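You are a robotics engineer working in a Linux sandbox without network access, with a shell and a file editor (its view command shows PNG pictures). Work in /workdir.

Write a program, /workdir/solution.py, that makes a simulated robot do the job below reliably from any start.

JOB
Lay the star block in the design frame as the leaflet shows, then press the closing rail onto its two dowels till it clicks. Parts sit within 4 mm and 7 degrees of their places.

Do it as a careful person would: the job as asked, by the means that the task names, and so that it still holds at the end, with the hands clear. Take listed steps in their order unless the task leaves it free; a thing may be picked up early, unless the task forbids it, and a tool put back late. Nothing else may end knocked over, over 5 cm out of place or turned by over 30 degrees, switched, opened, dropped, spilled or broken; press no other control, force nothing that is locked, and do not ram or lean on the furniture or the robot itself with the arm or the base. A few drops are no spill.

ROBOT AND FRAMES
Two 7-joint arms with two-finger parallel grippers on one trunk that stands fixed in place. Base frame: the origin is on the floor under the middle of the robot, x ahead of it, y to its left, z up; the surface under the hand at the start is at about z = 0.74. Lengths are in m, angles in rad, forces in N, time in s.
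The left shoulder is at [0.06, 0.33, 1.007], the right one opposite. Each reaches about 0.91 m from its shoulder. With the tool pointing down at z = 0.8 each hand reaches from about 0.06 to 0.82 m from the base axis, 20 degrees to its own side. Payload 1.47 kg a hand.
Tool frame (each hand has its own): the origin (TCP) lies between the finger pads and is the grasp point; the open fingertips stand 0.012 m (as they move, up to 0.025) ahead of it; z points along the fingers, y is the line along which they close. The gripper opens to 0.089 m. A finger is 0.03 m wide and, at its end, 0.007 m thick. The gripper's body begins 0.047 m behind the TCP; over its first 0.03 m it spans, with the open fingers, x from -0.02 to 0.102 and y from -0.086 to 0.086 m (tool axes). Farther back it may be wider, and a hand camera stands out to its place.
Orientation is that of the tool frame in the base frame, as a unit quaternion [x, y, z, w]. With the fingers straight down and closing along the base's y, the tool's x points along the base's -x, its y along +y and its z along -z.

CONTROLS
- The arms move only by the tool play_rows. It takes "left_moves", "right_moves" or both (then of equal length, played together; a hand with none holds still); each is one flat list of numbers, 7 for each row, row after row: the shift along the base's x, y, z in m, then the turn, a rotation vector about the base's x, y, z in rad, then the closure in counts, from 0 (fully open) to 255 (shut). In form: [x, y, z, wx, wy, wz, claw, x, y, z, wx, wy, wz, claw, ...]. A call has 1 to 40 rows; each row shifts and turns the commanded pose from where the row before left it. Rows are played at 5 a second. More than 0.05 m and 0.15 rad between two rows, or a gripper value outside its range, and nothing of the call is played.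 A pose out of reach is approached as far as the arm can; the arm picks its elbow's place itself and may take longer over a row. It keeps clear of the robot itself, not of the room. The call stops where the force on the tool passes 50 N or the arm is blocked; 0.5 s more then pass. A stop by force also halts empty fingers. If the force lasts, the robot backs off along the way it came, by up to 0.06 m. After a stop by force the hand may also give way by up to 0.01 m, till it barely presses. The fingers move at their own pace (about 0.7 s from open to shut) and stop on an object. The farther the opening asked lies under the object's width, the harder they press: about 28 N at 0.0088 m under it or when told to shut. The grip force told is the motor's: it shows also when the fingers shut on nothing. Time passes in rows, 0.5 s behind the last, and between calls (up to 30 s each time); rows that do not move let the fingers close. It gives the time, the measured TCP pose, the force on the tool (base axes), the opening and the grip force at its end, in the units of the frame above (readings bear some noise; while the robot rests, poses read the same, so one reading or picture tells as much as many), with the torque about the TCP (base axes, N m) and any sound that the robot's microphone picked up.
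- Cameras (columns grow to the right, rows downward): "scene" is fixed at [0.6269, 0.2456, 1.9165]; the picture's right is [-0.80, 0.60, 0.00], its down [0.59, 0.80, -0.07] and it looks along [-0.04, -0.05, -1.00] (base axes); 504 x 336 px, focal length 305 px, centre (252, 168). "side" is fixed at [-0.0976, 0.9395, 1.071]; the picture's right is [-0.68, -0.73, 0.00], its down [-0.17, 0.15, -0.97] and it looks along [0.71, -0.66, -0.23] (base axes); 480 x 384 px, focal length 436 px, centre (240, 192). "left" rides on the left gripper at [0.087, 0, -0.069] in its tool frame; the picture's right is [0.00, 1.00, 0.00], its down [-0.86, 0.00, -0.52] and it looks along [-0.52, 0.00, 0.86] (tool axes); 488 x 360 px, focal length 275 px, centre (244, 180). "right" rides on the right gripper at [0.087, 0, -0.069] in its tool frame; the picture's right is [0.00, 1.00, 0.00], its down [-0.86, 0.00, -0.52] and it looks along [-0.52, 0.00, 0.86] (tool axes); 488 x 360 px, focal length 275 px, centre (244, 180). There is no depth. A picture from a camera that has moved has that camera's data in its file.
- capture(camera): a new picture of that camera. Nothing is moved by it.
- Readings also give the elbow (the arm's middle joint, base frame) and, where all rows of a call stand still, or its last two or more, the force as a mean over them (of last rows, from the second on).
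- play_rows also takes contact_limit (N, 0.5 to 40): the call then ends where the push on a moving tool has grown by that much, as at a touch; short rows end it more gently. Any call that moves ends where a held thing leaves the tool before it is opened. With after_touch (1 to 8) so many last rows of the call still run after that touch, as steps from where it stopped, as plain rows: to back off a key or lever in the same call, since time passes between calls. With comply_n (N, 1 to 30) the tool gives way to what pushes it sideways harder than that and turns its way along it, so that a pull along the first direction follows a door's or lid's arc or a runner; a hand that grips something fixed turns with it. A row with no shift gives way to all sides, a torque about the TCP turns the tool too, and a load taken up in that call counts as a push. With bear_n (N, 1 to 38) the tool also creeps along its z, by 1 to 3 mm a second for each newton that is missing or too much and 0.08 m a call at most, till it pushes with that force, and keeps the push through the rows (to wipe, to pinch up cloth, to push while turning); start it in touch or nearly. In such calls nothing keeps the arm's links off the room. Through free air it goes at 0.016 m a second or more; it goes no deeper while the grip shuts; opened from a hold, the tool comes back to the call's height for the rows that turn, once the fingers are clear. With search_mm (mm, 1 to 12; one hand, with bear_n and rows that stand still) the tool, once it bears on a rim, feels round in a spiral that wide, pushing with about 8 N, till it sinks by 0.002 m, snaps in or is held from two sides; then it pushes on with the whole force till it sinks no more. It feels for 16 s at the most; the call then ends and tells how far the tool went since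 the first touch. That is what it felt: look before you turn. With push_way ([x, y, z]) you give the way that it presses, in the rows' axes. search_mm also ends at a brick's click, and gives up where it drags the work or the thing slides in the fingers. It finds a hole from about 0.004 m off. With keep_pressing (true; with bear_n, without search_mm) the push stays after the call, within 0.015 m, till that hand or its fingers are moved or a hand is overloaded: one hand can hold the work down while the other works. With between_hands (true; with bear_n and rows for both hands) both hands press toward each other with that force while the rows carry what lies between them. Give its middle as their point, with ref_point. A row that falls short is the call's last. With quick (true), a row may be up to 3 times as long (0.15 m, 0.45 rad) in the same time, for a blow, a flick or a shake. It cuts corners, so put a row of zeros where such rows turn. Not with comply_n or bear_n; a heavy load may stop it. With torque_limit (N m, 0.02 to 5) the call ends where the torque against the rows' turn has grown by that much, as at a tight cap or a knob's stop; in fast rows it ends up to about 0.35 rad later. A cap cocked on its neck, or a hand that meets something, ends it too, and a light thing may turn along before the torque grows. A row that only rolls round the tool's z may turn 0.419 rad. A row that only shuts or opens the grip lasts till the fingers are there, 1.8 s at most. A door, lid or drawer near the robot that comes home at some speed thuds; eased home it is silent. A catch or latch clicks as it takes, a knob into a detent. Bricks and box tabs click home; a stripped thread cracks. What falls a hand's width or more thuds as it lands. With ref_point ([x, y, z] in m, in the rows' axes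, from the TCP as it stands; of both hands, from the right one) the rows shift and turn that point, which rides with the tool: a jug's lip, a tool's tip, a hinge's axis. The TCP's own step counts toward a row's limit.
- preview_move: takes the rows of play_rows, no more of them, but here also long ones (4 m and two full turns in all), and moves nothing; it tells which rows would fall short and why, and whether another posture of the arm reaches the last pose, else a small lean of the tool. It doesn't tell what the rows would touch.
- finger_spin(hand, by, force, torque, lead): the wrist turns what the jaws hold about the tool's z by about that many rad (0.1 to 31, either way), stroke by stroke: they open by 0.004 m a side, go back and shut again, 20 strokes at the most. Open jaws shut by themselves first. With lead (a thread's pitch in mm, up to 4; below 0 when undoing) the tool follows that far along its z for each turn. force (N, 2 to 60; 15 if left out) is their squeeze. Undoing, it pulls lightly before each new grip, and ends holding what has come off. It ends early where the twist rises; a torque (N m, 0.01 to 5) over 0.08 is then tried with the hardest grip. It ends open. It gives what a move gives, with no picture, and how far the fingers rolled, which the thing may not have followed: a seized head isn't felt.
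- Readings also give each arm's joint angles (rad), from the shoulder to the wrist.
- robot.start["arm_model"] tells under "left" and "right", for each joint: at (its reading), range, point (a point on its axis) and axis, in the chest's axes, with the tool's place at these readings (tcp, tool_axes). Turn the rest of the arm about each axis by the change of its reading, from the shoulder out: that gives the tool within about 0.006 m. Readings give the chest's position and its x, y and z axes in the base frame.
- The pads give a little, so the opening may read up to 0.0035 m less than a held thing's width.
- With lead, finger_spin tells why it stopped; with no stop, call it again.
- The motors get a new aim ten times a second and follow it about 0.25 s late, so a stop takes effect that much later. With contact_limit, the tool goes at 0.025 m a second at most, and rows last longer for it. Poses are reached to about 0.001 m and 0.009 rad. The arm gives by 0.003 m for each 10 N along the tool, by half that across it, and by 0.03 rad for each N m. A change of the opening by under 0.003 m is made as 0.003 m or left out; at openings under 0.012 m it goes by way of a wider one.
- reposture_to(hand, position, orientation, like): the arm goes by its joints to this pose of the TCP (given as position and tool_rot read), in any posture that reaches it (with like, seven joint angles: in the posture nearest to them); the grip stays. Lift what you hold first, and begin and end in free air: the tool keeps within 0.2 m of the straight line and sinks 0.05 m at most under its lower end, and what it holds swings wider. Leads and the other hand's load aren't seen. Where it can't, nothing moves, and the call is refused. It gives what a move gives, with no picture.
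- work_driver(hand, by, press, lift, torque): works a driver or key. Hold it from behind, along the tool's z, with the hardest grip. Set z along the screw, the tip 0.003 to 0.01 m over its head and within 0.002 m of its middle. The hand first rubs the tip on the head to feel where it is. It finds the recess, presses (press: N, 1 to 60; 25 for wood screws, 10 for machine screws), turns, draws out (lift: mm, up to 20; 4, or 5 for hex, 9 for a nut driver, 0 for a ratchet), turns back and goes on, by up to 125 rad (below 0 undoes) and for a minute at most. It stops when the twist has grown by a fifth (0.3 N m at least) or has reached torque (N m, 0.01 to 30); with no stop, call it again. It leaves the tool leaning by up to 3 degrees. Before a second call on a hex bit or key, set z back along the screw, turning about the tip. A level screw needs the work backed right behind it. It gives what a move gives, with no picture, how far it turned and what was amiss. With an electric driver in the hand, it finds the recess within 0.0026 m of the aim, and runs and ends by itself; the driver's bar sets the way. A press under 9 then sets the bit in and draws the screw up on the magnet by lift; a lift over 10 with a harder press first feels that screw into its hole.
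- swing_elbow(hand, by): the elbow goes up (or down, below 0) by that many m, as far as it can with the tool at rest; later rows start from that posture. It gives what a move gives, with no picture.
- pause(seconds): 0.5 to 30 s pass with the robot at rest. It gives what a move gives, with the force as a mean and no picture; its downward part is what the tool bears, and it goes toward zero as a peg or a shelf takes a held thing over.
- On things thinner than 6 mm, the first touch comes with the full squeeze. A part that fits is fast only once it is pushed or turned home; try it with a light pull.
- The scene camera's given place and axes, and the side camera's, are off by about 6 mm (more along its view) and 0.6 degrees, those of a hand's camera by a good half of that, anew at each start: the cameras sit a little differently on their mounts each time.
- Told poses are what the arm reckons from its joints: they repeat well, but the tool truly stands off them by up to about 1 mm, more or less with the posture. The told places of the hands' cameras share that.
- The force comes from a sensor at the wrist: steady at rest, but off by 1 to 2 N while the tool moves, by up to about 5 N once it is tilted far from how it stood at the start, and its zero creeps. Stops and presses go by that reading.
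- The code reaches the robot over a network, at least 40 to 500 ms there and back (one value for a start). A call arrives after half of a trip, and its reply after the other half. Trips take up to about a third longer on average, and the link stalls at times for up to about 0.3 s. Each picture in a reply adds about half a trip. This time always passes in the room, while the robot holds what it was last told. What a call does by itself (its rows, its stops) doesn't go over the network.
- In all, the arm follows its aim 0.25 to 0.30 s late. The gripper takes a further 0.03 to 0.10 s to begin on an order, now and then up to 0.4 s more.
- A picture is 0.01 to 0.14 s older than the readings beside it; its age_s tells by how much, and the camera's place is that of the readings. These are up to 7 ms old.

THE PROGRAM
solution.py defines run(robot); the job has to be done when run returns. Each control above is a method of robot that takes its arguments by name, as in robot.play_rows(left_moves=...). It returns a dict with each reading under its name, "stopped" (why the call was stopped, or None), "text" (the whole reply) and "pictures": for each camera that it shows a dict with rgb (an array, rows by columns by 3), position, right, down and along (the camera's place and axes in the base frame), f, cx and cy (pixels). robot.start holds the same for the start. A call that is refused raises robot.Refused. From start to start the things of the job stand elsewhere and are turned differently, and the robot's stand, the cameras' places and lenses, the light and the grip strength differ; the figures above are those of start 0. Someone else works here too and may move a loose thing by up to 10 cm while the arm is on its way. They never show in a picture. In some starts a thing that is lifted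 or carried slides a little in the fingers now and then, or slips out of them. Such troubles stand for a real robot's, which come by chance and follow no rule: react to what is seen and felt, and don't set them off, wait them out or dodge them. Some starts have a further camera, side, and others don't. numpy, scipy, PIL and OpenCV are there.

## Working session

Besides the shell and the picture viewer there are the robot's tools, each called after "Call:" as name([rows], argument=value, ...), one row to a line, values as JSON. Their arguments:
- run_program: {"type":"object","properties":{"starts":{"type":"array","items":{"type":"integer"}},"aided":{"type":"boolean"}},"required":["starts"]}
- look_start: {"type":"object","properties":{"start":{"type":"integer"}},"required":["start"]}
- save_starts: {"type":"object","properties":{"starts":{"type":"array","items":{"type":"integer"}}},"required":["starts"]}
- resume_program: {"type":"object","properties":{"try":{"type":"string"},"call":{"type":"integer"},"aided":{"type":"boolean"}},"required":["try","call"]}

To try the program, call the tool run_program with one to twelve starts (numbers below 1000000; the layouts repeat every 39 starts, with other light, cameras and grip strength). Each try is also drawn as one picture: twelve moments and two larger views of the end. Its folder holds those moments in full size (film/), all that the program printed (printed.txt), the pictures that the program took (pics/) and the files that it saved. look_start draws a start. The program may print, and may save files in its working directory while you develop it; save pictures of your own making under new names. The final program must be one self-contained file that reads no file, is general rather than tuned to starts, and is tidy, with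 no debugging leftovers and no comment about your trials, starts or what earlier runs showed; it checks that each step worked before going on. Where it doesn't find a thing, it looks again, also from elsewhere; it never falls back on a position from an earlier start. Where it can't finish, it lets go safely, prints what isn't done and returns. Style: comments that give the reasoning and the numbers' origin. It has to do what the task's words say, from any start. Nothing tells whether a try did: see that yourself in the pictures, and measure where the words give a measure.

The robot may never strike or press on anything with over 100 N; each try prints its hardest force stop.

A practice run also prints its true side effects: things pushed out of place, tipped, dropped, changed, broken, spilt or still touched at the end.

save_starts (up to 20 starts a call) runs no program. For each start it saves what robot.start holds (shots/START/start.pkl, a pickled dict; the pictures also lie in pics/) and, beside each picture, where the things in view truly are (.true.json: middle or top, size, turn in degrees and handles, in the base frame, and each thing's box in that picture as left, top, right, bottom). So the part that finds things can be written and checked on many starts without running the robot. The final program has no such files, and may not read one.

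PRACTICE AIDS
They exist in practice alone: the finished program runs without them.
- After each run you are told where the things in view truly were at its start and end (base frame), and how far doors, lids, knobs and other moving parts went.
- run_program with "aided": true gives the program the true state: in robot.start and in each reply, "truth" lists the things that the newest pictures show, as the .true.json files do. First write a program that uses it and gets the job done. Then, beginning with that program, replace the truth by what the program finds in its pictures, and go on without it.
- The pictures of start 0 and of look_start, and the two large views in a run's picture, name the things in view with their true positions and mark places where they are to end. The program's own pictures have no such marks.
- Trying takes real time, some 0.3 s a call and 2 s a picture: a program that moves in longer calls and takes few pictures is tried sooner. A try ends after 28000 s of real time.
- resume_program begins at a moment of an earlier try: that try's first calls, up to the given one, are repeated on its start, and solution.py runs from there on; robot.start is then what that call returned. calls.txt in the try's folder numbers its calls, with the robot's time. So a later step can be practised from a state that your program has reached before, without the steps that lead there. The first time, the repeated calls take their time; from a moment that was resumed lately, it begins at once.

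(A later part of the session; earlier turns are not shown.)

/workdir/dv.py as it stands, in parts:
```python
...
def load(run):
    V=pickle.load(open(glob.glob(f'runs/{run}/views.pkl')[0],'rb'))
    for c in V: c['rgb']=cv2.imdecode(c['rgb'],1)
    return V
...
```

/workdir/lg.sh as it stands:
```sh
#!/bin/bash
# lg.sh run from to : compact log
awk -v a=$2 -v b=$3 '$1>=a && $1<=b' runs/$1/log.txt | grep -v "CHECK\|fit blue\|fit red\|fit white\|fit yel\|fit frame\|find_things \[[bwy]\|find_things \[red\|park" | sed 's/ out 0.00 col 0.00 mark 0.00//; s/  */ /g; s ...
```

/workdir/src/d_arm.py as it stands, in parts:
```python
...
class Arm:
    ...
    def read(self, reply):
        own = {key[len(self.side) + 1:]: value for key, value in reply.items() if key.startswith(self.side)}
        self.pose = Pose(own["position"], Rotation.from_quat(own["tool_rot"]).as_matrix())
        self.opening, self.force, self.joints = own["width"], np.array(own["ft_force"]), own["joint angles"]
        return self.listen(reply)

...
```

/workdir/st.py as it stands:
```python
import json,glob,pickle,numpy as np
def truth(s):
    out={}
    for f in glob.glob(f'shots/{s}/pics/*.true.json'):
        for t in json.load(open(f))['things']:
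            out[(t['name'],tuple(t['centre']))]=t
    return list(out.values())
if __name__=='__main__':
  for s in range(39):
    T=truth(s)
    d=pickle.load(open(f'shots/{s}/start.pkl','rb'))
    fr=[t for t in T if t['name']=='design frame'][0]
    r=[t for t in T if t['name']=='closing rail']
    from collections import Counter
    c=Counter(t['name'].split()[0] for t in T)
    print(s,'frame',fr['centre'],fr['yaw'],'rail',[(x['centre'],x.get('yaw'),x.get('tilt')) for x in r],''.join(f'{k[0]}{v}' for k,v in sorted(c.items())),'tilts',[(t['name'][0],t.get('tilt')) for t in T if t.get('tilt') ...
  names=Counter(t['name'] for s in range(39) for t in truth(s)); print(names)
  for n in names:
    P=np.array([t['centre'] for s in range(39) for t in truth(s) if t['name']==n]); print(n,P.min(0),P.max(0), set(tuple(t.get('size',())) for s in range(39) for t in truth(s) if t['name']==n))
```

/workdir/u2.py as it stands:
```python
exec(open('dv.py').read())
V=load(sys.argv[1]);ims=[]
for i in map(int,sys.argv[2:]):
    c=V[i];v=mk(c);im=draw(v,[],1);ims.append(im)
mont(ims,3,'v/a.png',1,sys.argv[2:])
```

View /workdir/v/a.png

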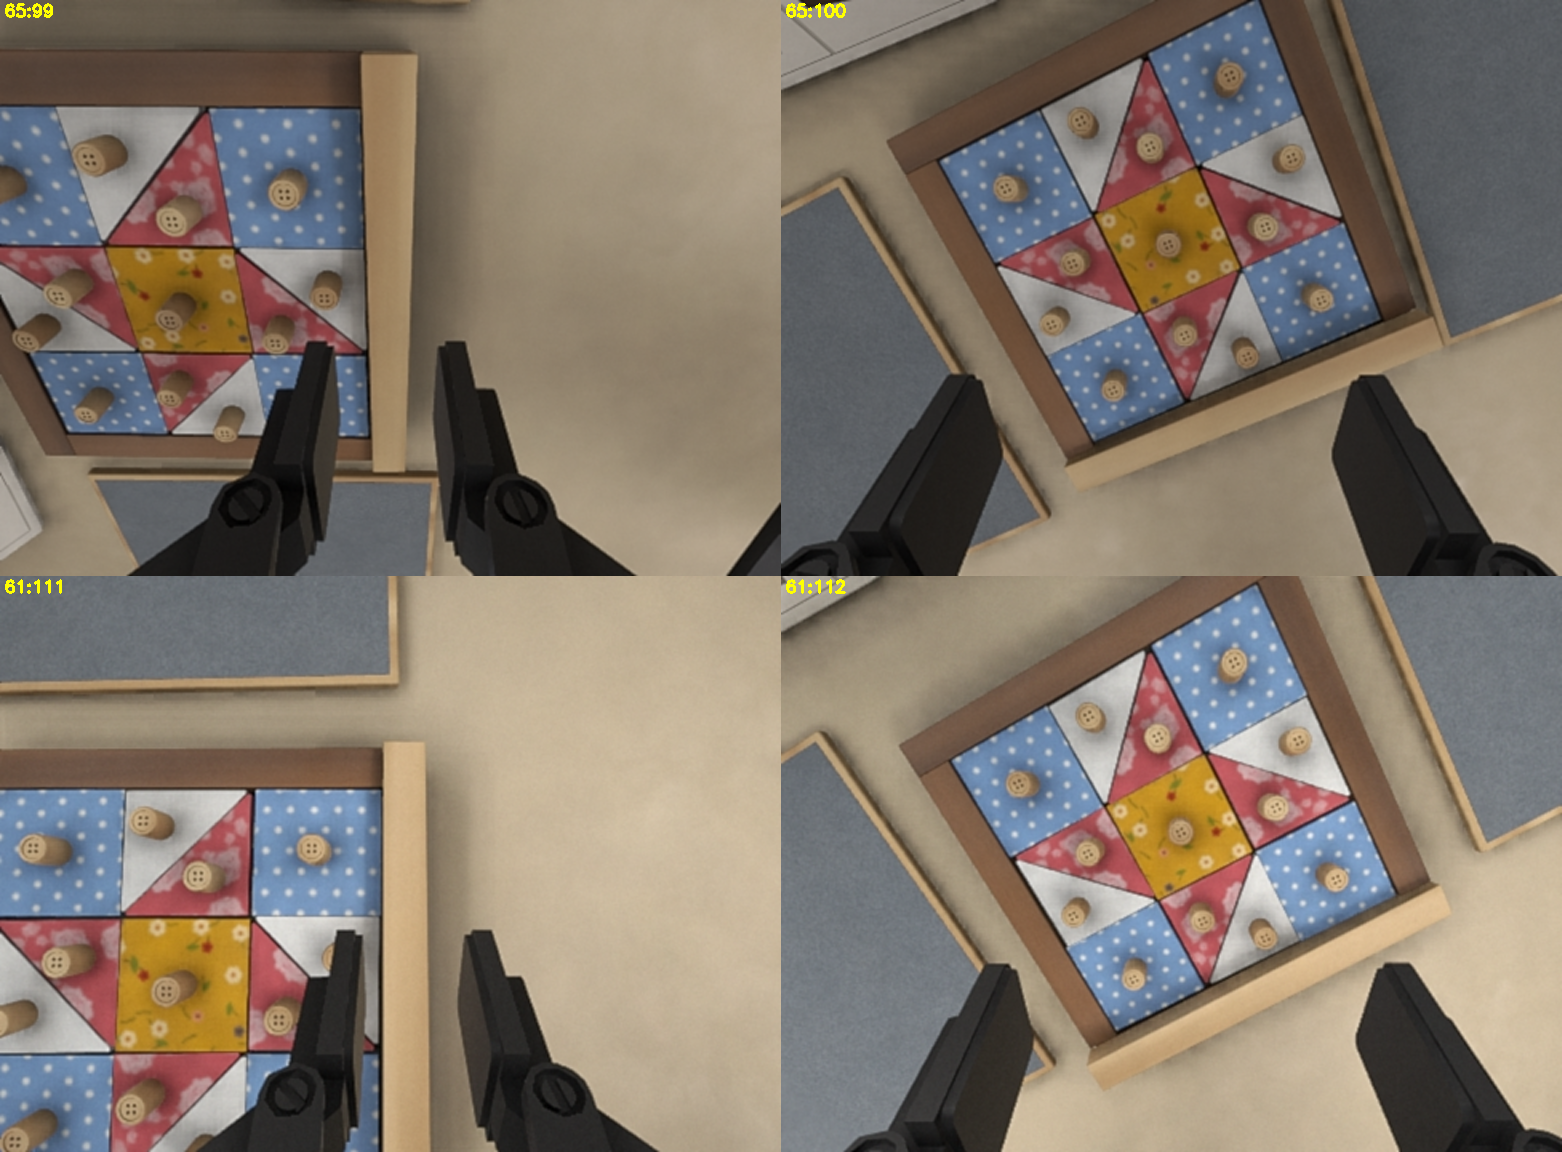

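```bash
cd /workdir && cat rs.py | head -40; awk '/PICK rail/{on=1} on' runs/017_start63/log.txt | grep -v "CHECK.*True\|fit blue\|fit red\|fit white\|fit yel\|find_things \[[bwy]\|find_things \[red\|park" | head -48 | sed 's/  */ /g; s/ err \[[^]]*\] [0-9.]*//; s/ out 0.00 col 0.00 mark 0.00//' | cut -c1-135 | awk '/ look /{printf "[%s]",$3;next}{print}'; grep "PICK rail\|PRESS\|SETBACK the r" runs/017_start63/log.txt | cut -c1-140
```

```text
from st import *
L=np.array([0.06,0.33]);R=np.array([0.06,-0.33])
for s in range(39):
    T=truth(s)
    f=np.array([t for t in T if t['name']=='design frame'][0]['centre'][:2])
    far=[]
    for t in T:
        if 'patch' in t['name'] or 'rail' in t['name']:
            p=np.array(t['centre'][:2]);dl,dr=np.linalg.norm(p-L),np.linalg.norm(p-R)
            if min(dl,dr)>0.70: far.append(f"{t['name'][0]}({p[0]:.2f},{p[1]:.2f}){min(dl,dr):.3f}")
    cells=[f+np.array([a,b])*0.075 for a in(1,0,-1) for b in (1,0,-1)]
    print(s,'L max %.2f'%max(np.linalg.norm(c-L) for c in cells),'R',' '.join('%.2f'%np.linalg.norm(cells[i]-R) for i in (1,3,5,7)),' '.join(far))
import matplotlib; matplotlib.use('Agg'); import matplotlib.pyplot as plt
 598.7 PICK rail left cost 0.8 pitch 0 twist 67>-56 roll 0 [664.7 387.2 748. ] y75.6 t0.7 to [498.9 98.1 759.5] y-87.4 t0.0
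 601.6 move left [674.5 425.1 811.5] y75.6 t0.7 w 35.6
[100] 601.6 fit_loose rail [664.8 387.7 749.4] y75.5 t0.5 sup 0.95 out 0.90 col 1.00 mark 0.80 share 1.00 n 75
 606.0 feel free [-0.3 -0.2 -0.1] F [-0.1 -0.5 0.2] w 35.6
 607.6 grip w 20.0 [ 0. -0.5 0.4]
 609.1 move left [674.1 425. 825.9] y75.8 t0.0 w 20.0
[101] 609.1 fit_held rail [663.5 387.5 792.9] y76.0 t0.4 sup 0.90 out 0.84 col 1.00 mark 0.80 share 0.72 n 37
 612.3 STOP stopped in row 8 (left hand): the held thing left the tool; the commanded pose is now the measured one [616. 302.7 825.9]
 612.3 SETBACK stopped in row 8 (left hand): the held thing left the tool; the commanded pose is now the measured one
 612.3 FREE
 615.8 move left [616.1 302.1 915.9] y21.0 t0.2 w 6.0
[102] 615.8 find_things [rail [616. 325.2 752.1] y48.3 t0.4 sup 0.96 out 0.95 col 0.98 mark 1.00 share 0.89 n 82]
 615.8 INSPECT
 620.9 move left [573.1 115.9 923.8] y-22.7 t20.0 w 88.9
[103] 620.9 fit frame [603.6 102.2 759.6] y2.8 t0.2 sup 0.76 share 0.00 n 232
 620.9 LAY 13 rail loose r
 627.7 move left [658.4 374.3 870.5] y48.3 t0.4 w 35.9
[104] 627.7 SETBACK no rail part is to be seen within reach
 627.7 FREE
 632.0 move left [ 297.5 300.3 1073.8] y-7.1 t31.0 w 0.0
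[105] 635.6 move left [ 396.6 616.4 1073.8] y40.4 t31.0 w 0.0
[106] 639.0 move left [ 598.9 451.8 1073.8] y12.7 t31.0 w 0.0
[107] 642.4 move left [ 330. 560. 1050.] y40.4 t0.0 w 0.0
 645.8 move right [ 307.5 -190.6 1073.8] y29.4 t31.0 w 0.0
[108] 649.4 move right [ 631.2 -136.5 1073.8] y18.7 t31.0 w 0.0
[109] 649.4 find_frame frame [605.1 101.9 759.8] y2.7 t0.4 sup 0.78 share 0.01 n 150
 649.4 find_frame frame [604.1 99.3 757.4] y2.6 t0.2 sup 0.69 share 0.00 n 194
 649.4 find_frame frame [602.9 105.3 756.3] y2.6 t0.3 sup 0.77 share 0.00 n 270
 649.4 find_things [rail [615.9 320.8 745.9] y47.4 t0.6 sup 0.82 out 0.96 col 0.99 mark 1.00 share 0.78 n 77]
 649.4 find_things [rail [613.9 320.9 745.8] y47.7 t1.1 sup 0.91 out 0.91 col 0.99 mark 0.70 share 1.00 n 70]
 649.4 SURVEY frame [604.5 102.8 759.5] y2.6 t0.0 leaflet [755.1 92.6 740.5] y-3.4 t0.0 r
 649.4 INSPECT
 680.9 move right [ 330. -560. 1050.] y-40.4 t0.0 w 0.0
 684.7 move left [573.1 115.9 923.8] y-22.7 t20.0 w 88.9
[110] 684.7 fit frame [603.5 102. 759.5] y2.8 t0.1 sup 0.77 share 0.00 n 232
 684.7 LAY 13 rail loose r
 691.1 move left [659.1 370.7 867.6] y47.7 t1.1 w 36.4
 598.7 PICK rail left cost 0.8 pitch 0 twist 67>-56 roll 0 [664.7 387.2 748. ] y75.6 t0.7 to [498.9  98.1 759.5] y-87.4 t0.0
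1471.6 PICK rail left cost 0.9 pitch 0 twist 44>-54 roll 0 [610.9 320.7 748. ] y48.2 t0.6 to [498.9  98.1 759.5] y-87.4 t0.0
1619.4 PRESS
1648.8 SETBACK the rail has not clicked
1721.3 SETBACK the red part does not go into its place
2064.5 PICK rail right cost 8.1 pitch 29 twist 43>42 roll -29 [475.3  97.2 741. ] y91.7 t0.3 to [410.  50. 740.] y92.6 t0.0
```

```bash
cd /workdir && awk '$1>=1460 && $1<=2130' runs/017_start63/log.txt | grep "PICK\|look\|rail\|SETB\|feel\|STOP\|grip w" | grep -v "LAY\|press F" | sed 's/  */ /g; s/ share [0-9.]* n [0-9]*//g' | cut -c1-125 | awk '/ look /{printf "[%s]",$3;next}{print}' | head -46; python3 - <<'E'
exec(open('/workdir/dv.py').read())
V=load('017_start63')
for i in (102,104,len(V)-1,len(V)-3):
    print(i,V[i]['t'],[ (t['centre'],t['yaw'],t.get('tilt')) for t in V[i]['truth'] if 'rail' in t['name']])
E
python3 u2.py 017_start63 102 104 334
```

```text
[194][195]1471.6 find_things [rail [612.9 322.8 751.5] y48.2 t0.6 sup 0.88 out 0.84 col 0.98 mark 0.40]
1471.6 PICK rail left cost 0.9 pitch 0 twist 44>-54 roll 0 [610.9 320.7 748. ] y48.2 t0.6 to [498.9 98.1 759.5] y-87.4 t0.0
[196]1474.4 fit_loose rail [613.1 322.9 750.7] y48.2 t0.1 sup 0.96 out 0.90 col 0.99 mark 0.60
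1478.5 feel free [ 0.5 -0.1 0.3] F [ 0.4 -0.6 0.3] w 35.6
1480.0 grip w 20.0 [ 0.2 -0.7 0.5]
[197]1481.6 fit_held rail [612.5 323.1 793.7] y48.4 t0.5 sup 0.90 out 0.88 col 0.96 mark 0.80
[198]1487.1 fit_held rail [496.6 98.3 791.7] y-87.4 t0.1 sup 0.92 out 1.00 col 0.99 mark 1.00
[199]1489.3 fit_held rail [498. 98. 774.9] y-87.4 t0.2 sup 0.96 out 1.00 col 0.99 mark 1.00
[200]1491.9 fit_held rail [497.5 98.8 774.8] y-86.8 t0.4 sup 0.97 out 1.00 col 0.99 mark 1.00
1495.0 feel TOUCH [ 0.3 0.2 15.7] F [ 0.2 -0.6 0.7] w 20.0
[201]1515.8 fit_held rail [498.1 98.4 777.2] y-87.4 t0.6 sup 0.91 out 1.00 col 0.99 mark 1.00
[202]1518.0 fit_held rail [497.4 99.4 775.3] y-87.0 t0.5 sup 0.95 out 0.95 col 0.99 mark 0.80
1520.9 feel TOUCH [ 0.9 -0.6 15.7] F [-0.2 -0.4 0.5] w 20.0
[203]1541.7 fit_held rail [499.2 98.6 775.9] y-87.3 t0.3 sup 0.84 out 1.00 col 0.99 mark 1.00
1545.3 feel TOUCH [ 0.5 -0.1 14.5] F [-0.1 -0.8 0.3] w 20.0
[204]1566.0 fit_held rail [496.9 99.9 775.5] y-87.2 t0.5 sup 0.90 out 1.00 col 0.99 mark 1.00
1569.6 feel TOUCH [ 0.6 -0.1 14.3] F [ 0.3 -0.6 0.1] w 20.0
[205]1590.3 fit_held rail [497.3 98.6 775.9] y-86.9 t0.5 sup 0.85 out 0.88 col 0.99 mark 1.00
[206]1592.6 fit_held rail [497. 97.2 774.5] y-86.9 t0.3 sup 0.91 out 0.87 col 0.99 mark 1.00
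1596.2 feel TOUCH [ 0.3 0.2 11.9] F [-0.3 0. 0.7] w 20.0
[207]1619.4 fit rail [498.1 94.5 759.3] y92.6 t0.8 sup 0.62 out 0.53 col 0.98 mark 0.50
1624.9 feel TOUCH [ 0.3 -0.1 16.1] F [ 0. -0.4 0.5] w 0.0
1648.8 SETBACK the rail has not clicked
[208]1652.0 fit rail [484.9 93.3 760.3] y92.0 t0.6 sup 0.49 out 0.42 col 0.95 mark 0.00
[209]1656.4 fit rail [485.2 91.4 760.2] y92.4 t0.8 sup 0.60 out 0.51 col 0.94 mark 0.50
[210]1662.1 fit rail [483.1 89.6 760. ] y93.1 t0.7 sup 0.49 out 0.57 col 1.00 mark 0.50
[211]1677.8 PICK red right cost 0.8 pitch 15 twist 87>87 roll 0 [598. 52.3 762.1] y-87.8 t2.5 to [593.8 54.3 759.5] y-87.0 t0.0
[212]1687.0 feel free [-0.8 0.4 1.2] F [ 0.5 0.2 -0.5] w 28.9
1688.8 grip w 14.0 [ 0.3 0.4 -0.3]
[213][214][215][216]1702.1 feel TOUCH [0.7 0. 9.7] F [ 0.7 0.1 -0.1] w 14.0
[217]1706.6 feel TOUCH [-0.4 -0.1 9.4] F [0.3 0.4 0. ] w 14.0
[218]1711.6 feel TOUCH [ 0.4 -0.7 8.9] F [ 0.5 0.1 -0.2] w 14.0
[219]1716.4 feel TOUCH [ 0.3 -0.1 8.8] F [ 0.6 0.4 -0.1] w 14.0
[220]1721.3 feel TOUCH [0.7 0.1 9.3] F [ 0.7 0.2 -0.5] w 14.0
1721.3 SETBACK the red part does not go into its place
1730.1 feel TOUCH [0.8 0.2 4.5] F [ 0.3 0.2 -0.3] w 14.0
[221][222]1743.9 find_things [rail [475.6 97.3 743. ] y92.4 t0.3 sup 0.78 out 0.97 col 1.00 mark 1.00]
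[223]1756.3 PICK blue right cost 3.2 pitch 5 twist 26>6 roll 0 [550.2 37.6 762.2] y2.5 t0.2 to [310. 50. 740.] y2.6 t0.0
[224]1766.3 feel free [ 0.5 -0.5 -0. ] F [ 0.6 -0.2 0.2] w 28.9
1767.8 grip w 14.0 [0.3 0.4 0.1]
[225]1776.9 feel TOUCH [ 0.7 -0.5 12.9] F [ 0.8 -0.2 0.4] w 13.5
[226][227]1790.9 PICK red left cost 0.1 pitch 15 twist -51>-60 roll 0 [409. 50.4 740. ] y-89.3 t0.6 to [594.1 51.9 759.5] y-87.4 t0.0
[228]1799.5 feel free [-0.1 -0.2 0.7] F [-0.2 -0.7 -0.2] w 29.6
1801.1 grip w 14.0 [-0.2 -0.7 -0.1]
[229][230][231]1812.8 feel TOUCH [-0.1 -0.3 2.5] F [-0.1 -0.5 0.3] w 14.0
1815.0 feel free [ 0. 0.7 -0.5] F [-0.2 -0.6 0. ] w 14.0
102 615.8 [([0.613, 0.323, 0.756], 48.0, 180)]
104 627.7 [([0.613, 0.323, 0.756], 48.0, 180)]
334 2826.5 [([0.407, 0.048, 0.75], -88.0, 90)]
332 2787.3 [([0.407, 0.048, 0.75], -88.0, 90)]
```

View /workdir/v/a.png

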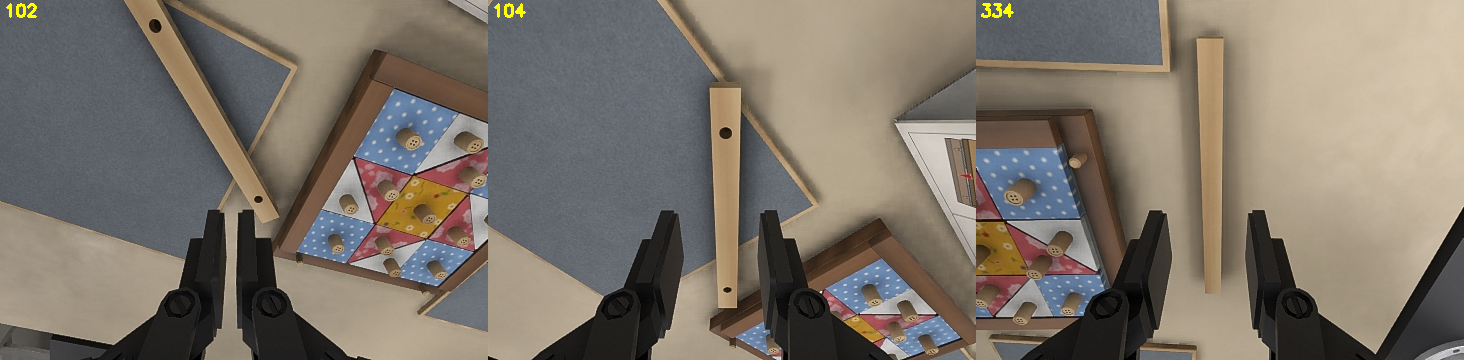

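```bash
cd /workdir && ./lg.sh 017_start67 395 482 150 | head -32; grep park runs/017_start67/log.txt | head -14 | cut -c1-80; cat kin.py | head -40; python3 - <<'E'
import pickle,numpy as np
s=pickle.load(open('/workdir/shots/0/start.pkl','rb'))
for k in('left','right'):
    m=s['arm_model'][k];print(k,{a:np.round(m[a],2).tolist() for a in('range','axis','point')})
E
```

```text
 397.3 move left [708.2 -86.2 842.3] y15.3 t44.9 w 28.9
[81] 397.3 PICK red left cost 1.7 pitch 45 twist 45>-125 roll 0 [780.2 -66.9 741.6] y-29.9 t0.6 to [507.4 232. 758.7] y178.8 t0.0
 399.9 move left [750.2 -74.7 800.3] y15.3 t45.5 w 28.9
[82] 399.9 fit_loose red [780.5 -67. 741.8] y-29.5 t0.6 sup 0.81 out 1.00 col 0.99 mark 1.00
 403.4 feel free [ 0.4 -0.3 0.2] F [-0.3 0.5 0.5] w 28.9
 404.9 grip w 14.1 [-0.3 0.6 0.7]
 406.4 move left [772. -69.7 831. ] y15.6 t45.0 w 14.1
[83] 406.4 fit_held red [780.5 -66.9 792.3] y-29.7 t1.1 sup 0.81 out 1.00 col 0.99 mark 0.60
 407.9 move left [742. -67.6 831. ] y15.4 t45.1 w 14.1
 412.9 move left [508.9 237.2 831.9] y-136.0 t44.0 w 14.1
[84] 412.9 fit_held red [503.2 231.1 794.5] y179.1 t5.2 sup 0.72 out 0.88 col 0.98 mark 1.00
 415.8 SETBACK the left hand fell short of its aim
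 415.8 FREE
 417.2 move left [506.6 236.6 830.6] y-135.8 t44.6 w 14.1
 423.3 move left [ 330. 560. 1050.] y40.4 t0.0 w 14.1
 423.3 FREE
 424.7 move left [ 329.2 561. 1049.4] y40.3 t0.3 w 14.1
 424.7 FREE
 426.2 move left [ 329.1 561.2 1049.5] y40.3 t0.2 w 14.1
 426.2 FREE
 427.7 move left [ 329.1 561.2 1049.5] y40.3 t0.2 w 14.1
 427.7 FREE
 429.2 move left [ 329.1 561.2 1049.5] y40.3 t0.2 w 14.1
 429.2 FREE
 430.8 move left [ 329.1 561.2 1049.5] y40.3 t0.2 w 14.1
 430.8 FREE
 432.3 move left [ 329.1 561.2 1049.5] y40.3 t0.2 w 14.1
 432.3 FREE
 433.8 move left [ 329.1 561.2 1049.5] y40.3 t0.2 w 14.1
 433.8 FREE
 435.3 move left [ 329.1 561.2 1049.5] y40.3 t0.2 w 14.1
 435.3 FREE
   0.0   park right  [ 1.4 -0.4 -0.9  2.2 -0.4  1.3 -2.4]
  17.4   park left  [-0.3 -0.   0.2  2.   0.   0.6 -0. ]
  65.4   park right  [ 0.6  0.8  0.4  1.  -0.3  1.4 -1.7]
 247.2   park left  [-0.2  0.2  0.2  2.1  0.   0.9 -1.6]
 303.9   park right  [ 0.8  0.6  0.1  1.5 -0.3  0.9  0.8]
 358.4   park left  [ 0.2 -0.2 -0.   2.5 -0.3  0.6  0.9]
 387.8   park right  [ 0.9  0.4 -0.1  1.8 -0.1  0.7  0.4]
 417.2   park left FLIPPED [-0.2  1.3  0.5  0.8 -3.  -1.7  0.8]
 479.2   park left FLIPPED [-2.7 -0.5  1.5  1.8 -2.6 -1.4  2.6]
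import pickle,numpy as np
from scipy.spatial.transform import Rotation as Rot
d=pickle.load(open('shots/0/start.pkl','rb'))
def fk(m,q):
    R=np.eye(3);t=np.zeros(3);pts=[]
    for a,p,ax,qq in zip(m['at'],m['point'],m['axis'],q):
        pts.append(R@p+t)
        Q=Rot.from_rotvec(np.array(ax)/np.linalg.norm(ax)*(qq-a)).as_matrix()
        t=t+R@(p-Q@p);R=R@Q
    return R@m['tcp']+t,R@np.array(m['tool_axes']).T,np.array(pts)
if __name__=='__main__':
  for h in('left','right'):
    m=d['arm_model'][h]
    p,R,pts=fk(m,np.zeros(7));print(h,p.round(4),'\n',R.round(3),'\n',pts.round(4))
    for q4 in(-0.05,0,0.1,0.2,0.3,0.4,0.5,0.6,0.8,1,2,2.5,3):
        q=np.zeros(7);q[3]=q4;pts=fk(m,q)[2];print(q4,np.linalg.norm(pts[4]-pts[0]).round(4),end='; ')
    print()
left {'range': [[-3.05, 3.05], [-2.02, 2.06], [-3.05, 3.05], [-0.05, 3.16], [-3.05, 3.05], [-1.66, 3.11], [-3.05, 3.05]], 'axis': [[0.0, 0.0, -1.0], [0.63, 0.78, 0.0], [0.22, -0.18, -0.96], [0.41, 0.91, -0.07], [-0.85, 0.41, 0.33], [0.44, 0.9, -0.0], [0.0, -0.0, 1.0]], 'point': [[0.06, 0.33, 0.0], [0.06, 0.33, 0.0], [-0.01, 0.38, 0.28], [0.04, 0.36, 0.3], [0.36, 0.22, 0.26], [0.36, 0.22, 0.26], [0.43, 0.18, 0.16]]}
right {'range': [[-3.05, 3.05], [-2.02, 2.06], [-3.05, 3.05], [-0.05, 3.16], [-3.05, 3.05], [-1.66, 3.11], [-3.05, 3.05]], 'axis': [[0.0, 0.0, 1.0], [-0.74, 0.67, 0.0], [-0.22, -0.24, 0.94], [-0.61, 0.79, 0.06], [0.78, 0.61, -0.12], [-0.61, 0.79, -0.0], [0.0, -0.0, -1.0]], 'point': [[0.06, -0.33, 0.0], [0.06, -0.33, 0.0], [-0.0, -0.4, 0.28], [0.04, -0.37, 0.29], [0.31, -0.16, 0.33], [0.31, -0.16, 0.33], [0.37, -0.11, 0.23]]}
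```

```bash
cd /workdir && for r in 016_start59 017_start64 017_start68 017_start72; do echo == $r; awk '/PICK/{p=$0} /move/{m=$0} /fell short/{print p; print m; print; f=1; next} f&&/move/{print; f=2} f==2&&/park/{print; f=0}' runs/$r/log.txt | sed 's/  */ /g' | cut -c1-150 | head -9; done; grep -n "found no way" -r runs/017_start64/printed.txt; grep -h "park" runs/01[5-7]*/log.txt | awk '$1>1' | sed 's/.*\[//; s/\]//' | awk '{if($5>1.2||$5<-1.2)n++; if($6<0)f++; if($3>1.2||$3<-1.2)e++} END{print NR,"parks; |j5|>1.2:",n,"flipped",f,"|j3|>1.2",e}'
```

```text
== 016_start59
 306.6 PICK white right cost 0.6 pitch 25 twist 94>-62 roll 0 [ 522.1 -261.6 745.9] y-138.9 t8.9 to [695.8 32.8 759.3] y87.7 t0.0
 316.6 move right [ 524.1 -265.2 832.3] y101.0 t25.0 err [ 0.5 -0.6 -0.1] 0.1 w 14.0
 325.1 SETBACK the right hand fell short of its aim
 326.5 move right [679.5 17.6 833.9] y-21.6 t25.0 err [-0.1 0.1 -0.3] 0.2 w 14.0
 331.1 move right [ 518.2 -260.8 833.8] y103.5 t18.1 err [-1.3 -0.5 0.5] 0.4 w 14.0
 338.8 move right [ 517.9 -289.1 870.7] y103.8 t18.1 err [0. 0.2 0.8] 0.1 w 20.8
 338.8 park right [ 1.8 -1.6 -1.3 2.1 -1.3 1.6 -1. ]
== 017_start64
 450.6 PICK red right cost 0.5 pitch 35 twist -32>14 roll 0 [ 805.4 -217.1 746.4] y95.2 t10.5 to [597.4 180.1 759.5] y177.8 t0.0
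 499.2 move right [592.3 172.7 830.3] y58.7 t35.2 err [ 0.3 0.2 -0.5] 0.4 w 13.9
 504.7 SETBACK the right hand fell short of its aim
 509.2 move right [399.9 90.2 830.5] y58.6 t33.6 err [ 0.2 -1. 0.6] 0.4 w 13.9
 509.2 park right FLIPPED [ 0.3 0.3 0.4 2.3 -1.1 -0.1 0.7]
== 017_start68
 351.7 PICK red right cost 0.1 pitch 5 twist 54>-67 roll 0 [ 525.9 -262.8 745.7] y1.8 t1.2 to [575.7 66. 759.1] y-89.5 t0.0
 362.3 move right [ 526.7 -262.5 828.4] y62.0 t5.0 err [0. 0.1 0.9] 0.2 w 14.1
 368.9 SETBACK the right hand fell short of its aim
 370.5 move right [573.7 60.5 829.1] y-28.0 t3.6 err [ 0.3 -0.2 0.7] 0.0 w 14.1
 374.4 move right [ 527.4 -261.8 829.1] y62.5 t3.7 err [-1.5 0.5 -0.8] 0.1 w 14.1
 382.1 move right [ 525. -264.8 874.8] y62.4 t3.6 err [ 0.2 -0.3 0.4] 0.0 w 20.8
 382.1 park right [ 2. -1.5 -1.3 2.1 -1.4 1.7 -0.1]
== 017_start72
 396.9 PICK red right cost 1.3 pitch 45 twist 27>-95 roll 0 [ 884.3 -291.1 743. ] y-90.2 t1.5 to [569.4 34.5 759.2] y-178.5 t0.0
 408.0 move right [ 786.4 -302. 831. ] y29.5 t44.6 err [-0.1 -0.7 -0.6] 0.2 w 13.9
 413.7 SETBACK the right hand fell short of its aim
 415.0 move right [598.9 -14.7 830.5] y-43.9 t43.6 err [0. 0. 0.] 0.0 w 13.9
 418.2 move right [ 788. -302.8 830.6] y30.0 t42.4 err [-0.1 0.5 -0.5] 0.3 w 13.9
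 419.9 move right [ 877.8 -295.8 830.6] y30.0 t42.4 err [-0.2 0.4 0.3] 0.3 w 13.9
 427.7 move right [ 825.7 -326.4 845.1] y30.1 t42.4 err [-0.5 -0.2 -0.2] 0.0 w 20.9
 427.7 park right [ 2.3 -1.6 -1.6 1.3 -1.6 0.8 -0.1]
3:Looking again: it found no way there; nothing moved.
349 parks; |j5|>1.2: 5 flipped 4 |j3|>1.2 31
```

```bash
cd /workdir && for r in 017_start60 017_start64; do echo == $r; awk '/LAY/{b=""} /PICK|fit_held|feel|fit frame|fit_frame|look|LAY/{b=b"\n"$0} /does not go/{print b; b=""}' runs/$r/log.txt | sed 's/  */ /g; s/ out .*//' | cut -c1-110 | awk '/ look /{printf "[%s]",$3;next}{print}' | awk 'NF==0{n=0} n++<14'; done
```

```text
== 017_start60

 388.0 LAY 10 blue loose rwrb
[76] 390.4 PICK blue left cost 0.0 pitch 5 twist 15>-21 roll 0 [575.9 287.6 750.4] y69.9 t0.5 to [509.6 9. 759.3] 
[77] 396.7 feel free [ 1. 0. -0.1] F [ 0.3 -0.4 -0.1] w 28.9
[78] 399.6 fit_held blue [574.9 287.8 792.6] y69.7 t1.1 sup 0.71
[79] 402.9 fit_held blue [506.7 11.2 791. ] y3.1 t0.9 sup 0.81
 402.9 fit frame [571.6 77.5 759.2] y3.2 t0.2 sup 0.66
[80] 404.6 fit_held blue [509.5 11.7 773.2] y3.1 t1.3 sup 0.88
 404.6 fit frame [570.8 77.7 757.6] y3.4 t0.1 sup 0.62
 404.6 fit_frame frame [570.7 77.7 757.6] y3.4 t0.2 sup 0.63
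[81] 406.8 fit_held blue [508.6 12.5 771.3] y3.8 t0.5 sup 0.87
 406.8 fit frame [570.9 77.5 757.7] y3.3 t0.1 sup 0.68
 409.8 feel TOUCH [0.2 0.3 5.9] F [ 0.3 -0.5 0. ] w 14.0
[82] 411.1 fit_held blue [508.7 12.2 770.9] y3.2 t0.6 sup 0.87
== 017_start64

 442.1 LAY 11 red loose rwr
[79] 450.6 PICK red right cost 0.5 pitch 35 twist -32>14 roll 0 [ 805.4 -217.1 746.4] y95.2 t10.5 to [597.4 180.1 
[80] 458.3 feel free [ 0.4 -0.5 0.3] F [-1. -0.4 0.2] w 28.8
[81] 461.6 fit_held red [ 806. -218.7 793.5] y94.6 t0.4 sup 0.66
[82] 465.8 fit_held red [594.9 180.5 794.7] y178.0 t0.2 sup 0.76
 465.8 fit frame [647.6 165.5 759.8] y-2.2 t0.3 sup 0.87
[83] 468.0 fit_held red [594.3 180. 772.9] y177.4 t0.6 sup 0.81
 468.0 fit frame [647.9 165.4 759.7] y-2.1 t0.1 sup 0.86
[84] 470.1 fit_held red [596. 179.9 772.8] y178.0 t0.1 sup 0.80
 470.1 fit frame [648. 165.4 759.6] y-2.1 t0.1 sup 0.84
 473.4 feel TOUCH [1. 0.3 6.4] F [-1.4 -0.1 -0.7] w 13.9
[85] 474.8 fit_held red [594.6 178.9 772.5] y177.9 t0.8 sup 0.78
 474.8 fit frame [647.9 165.3 759.8] y-2.1 t0.1 sup 0.85

 582.2 LAY 12 white loose rw
[101] 586.5 PICK white right cost 0.2 pitch 25 twist -11>59 roll 0 [737.7 -31. 752.9] y-92.7 t1.2 to [570.2 154.9 7
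[102] 593.4 feel free [ 0.2 -0.2 -0.7] F [-0.9 -1. -0.4] w 28.8
[103] 596.4 fit_held white [738.3 -31.1 792.8] y-92.8 t0.4 sup 0.81
[104] 600.7 fit_held white [564.8 158.1 793.8] y-1.3 t2.6 sup 0.71
 600.7 fit frame [647.8 165.3 759.8] y-2.0 t0.0 sup 0.77
[105] 602.9 fit_held white [565.1 157.1 772.1] y-2.6 t1.0 sup 0.82
 602.9 fit frame [647.7 165.5 759.7] y-2.0 t0.1 sup 0.83
[106] 604.9 fit_held white [566. 156.4 772.9] y-2.1 t0.4 sup 0.82
 604.9 fit frame [648.1 165.3 759.9] y-1.9 t0.0 sup 0.77
 608.1 feel TOUCH [0.6 0.3 7.4] F [-0.7 -0.6 -1.1] w 13.9
[107] 609.5 fit_held white [565.8 156.1 772.8] y-1.6 t0.5 sup 0.83
 609.5 fit frame [647.8 165.4 759.9] y-2.0 t0.0 sup 0.79
```

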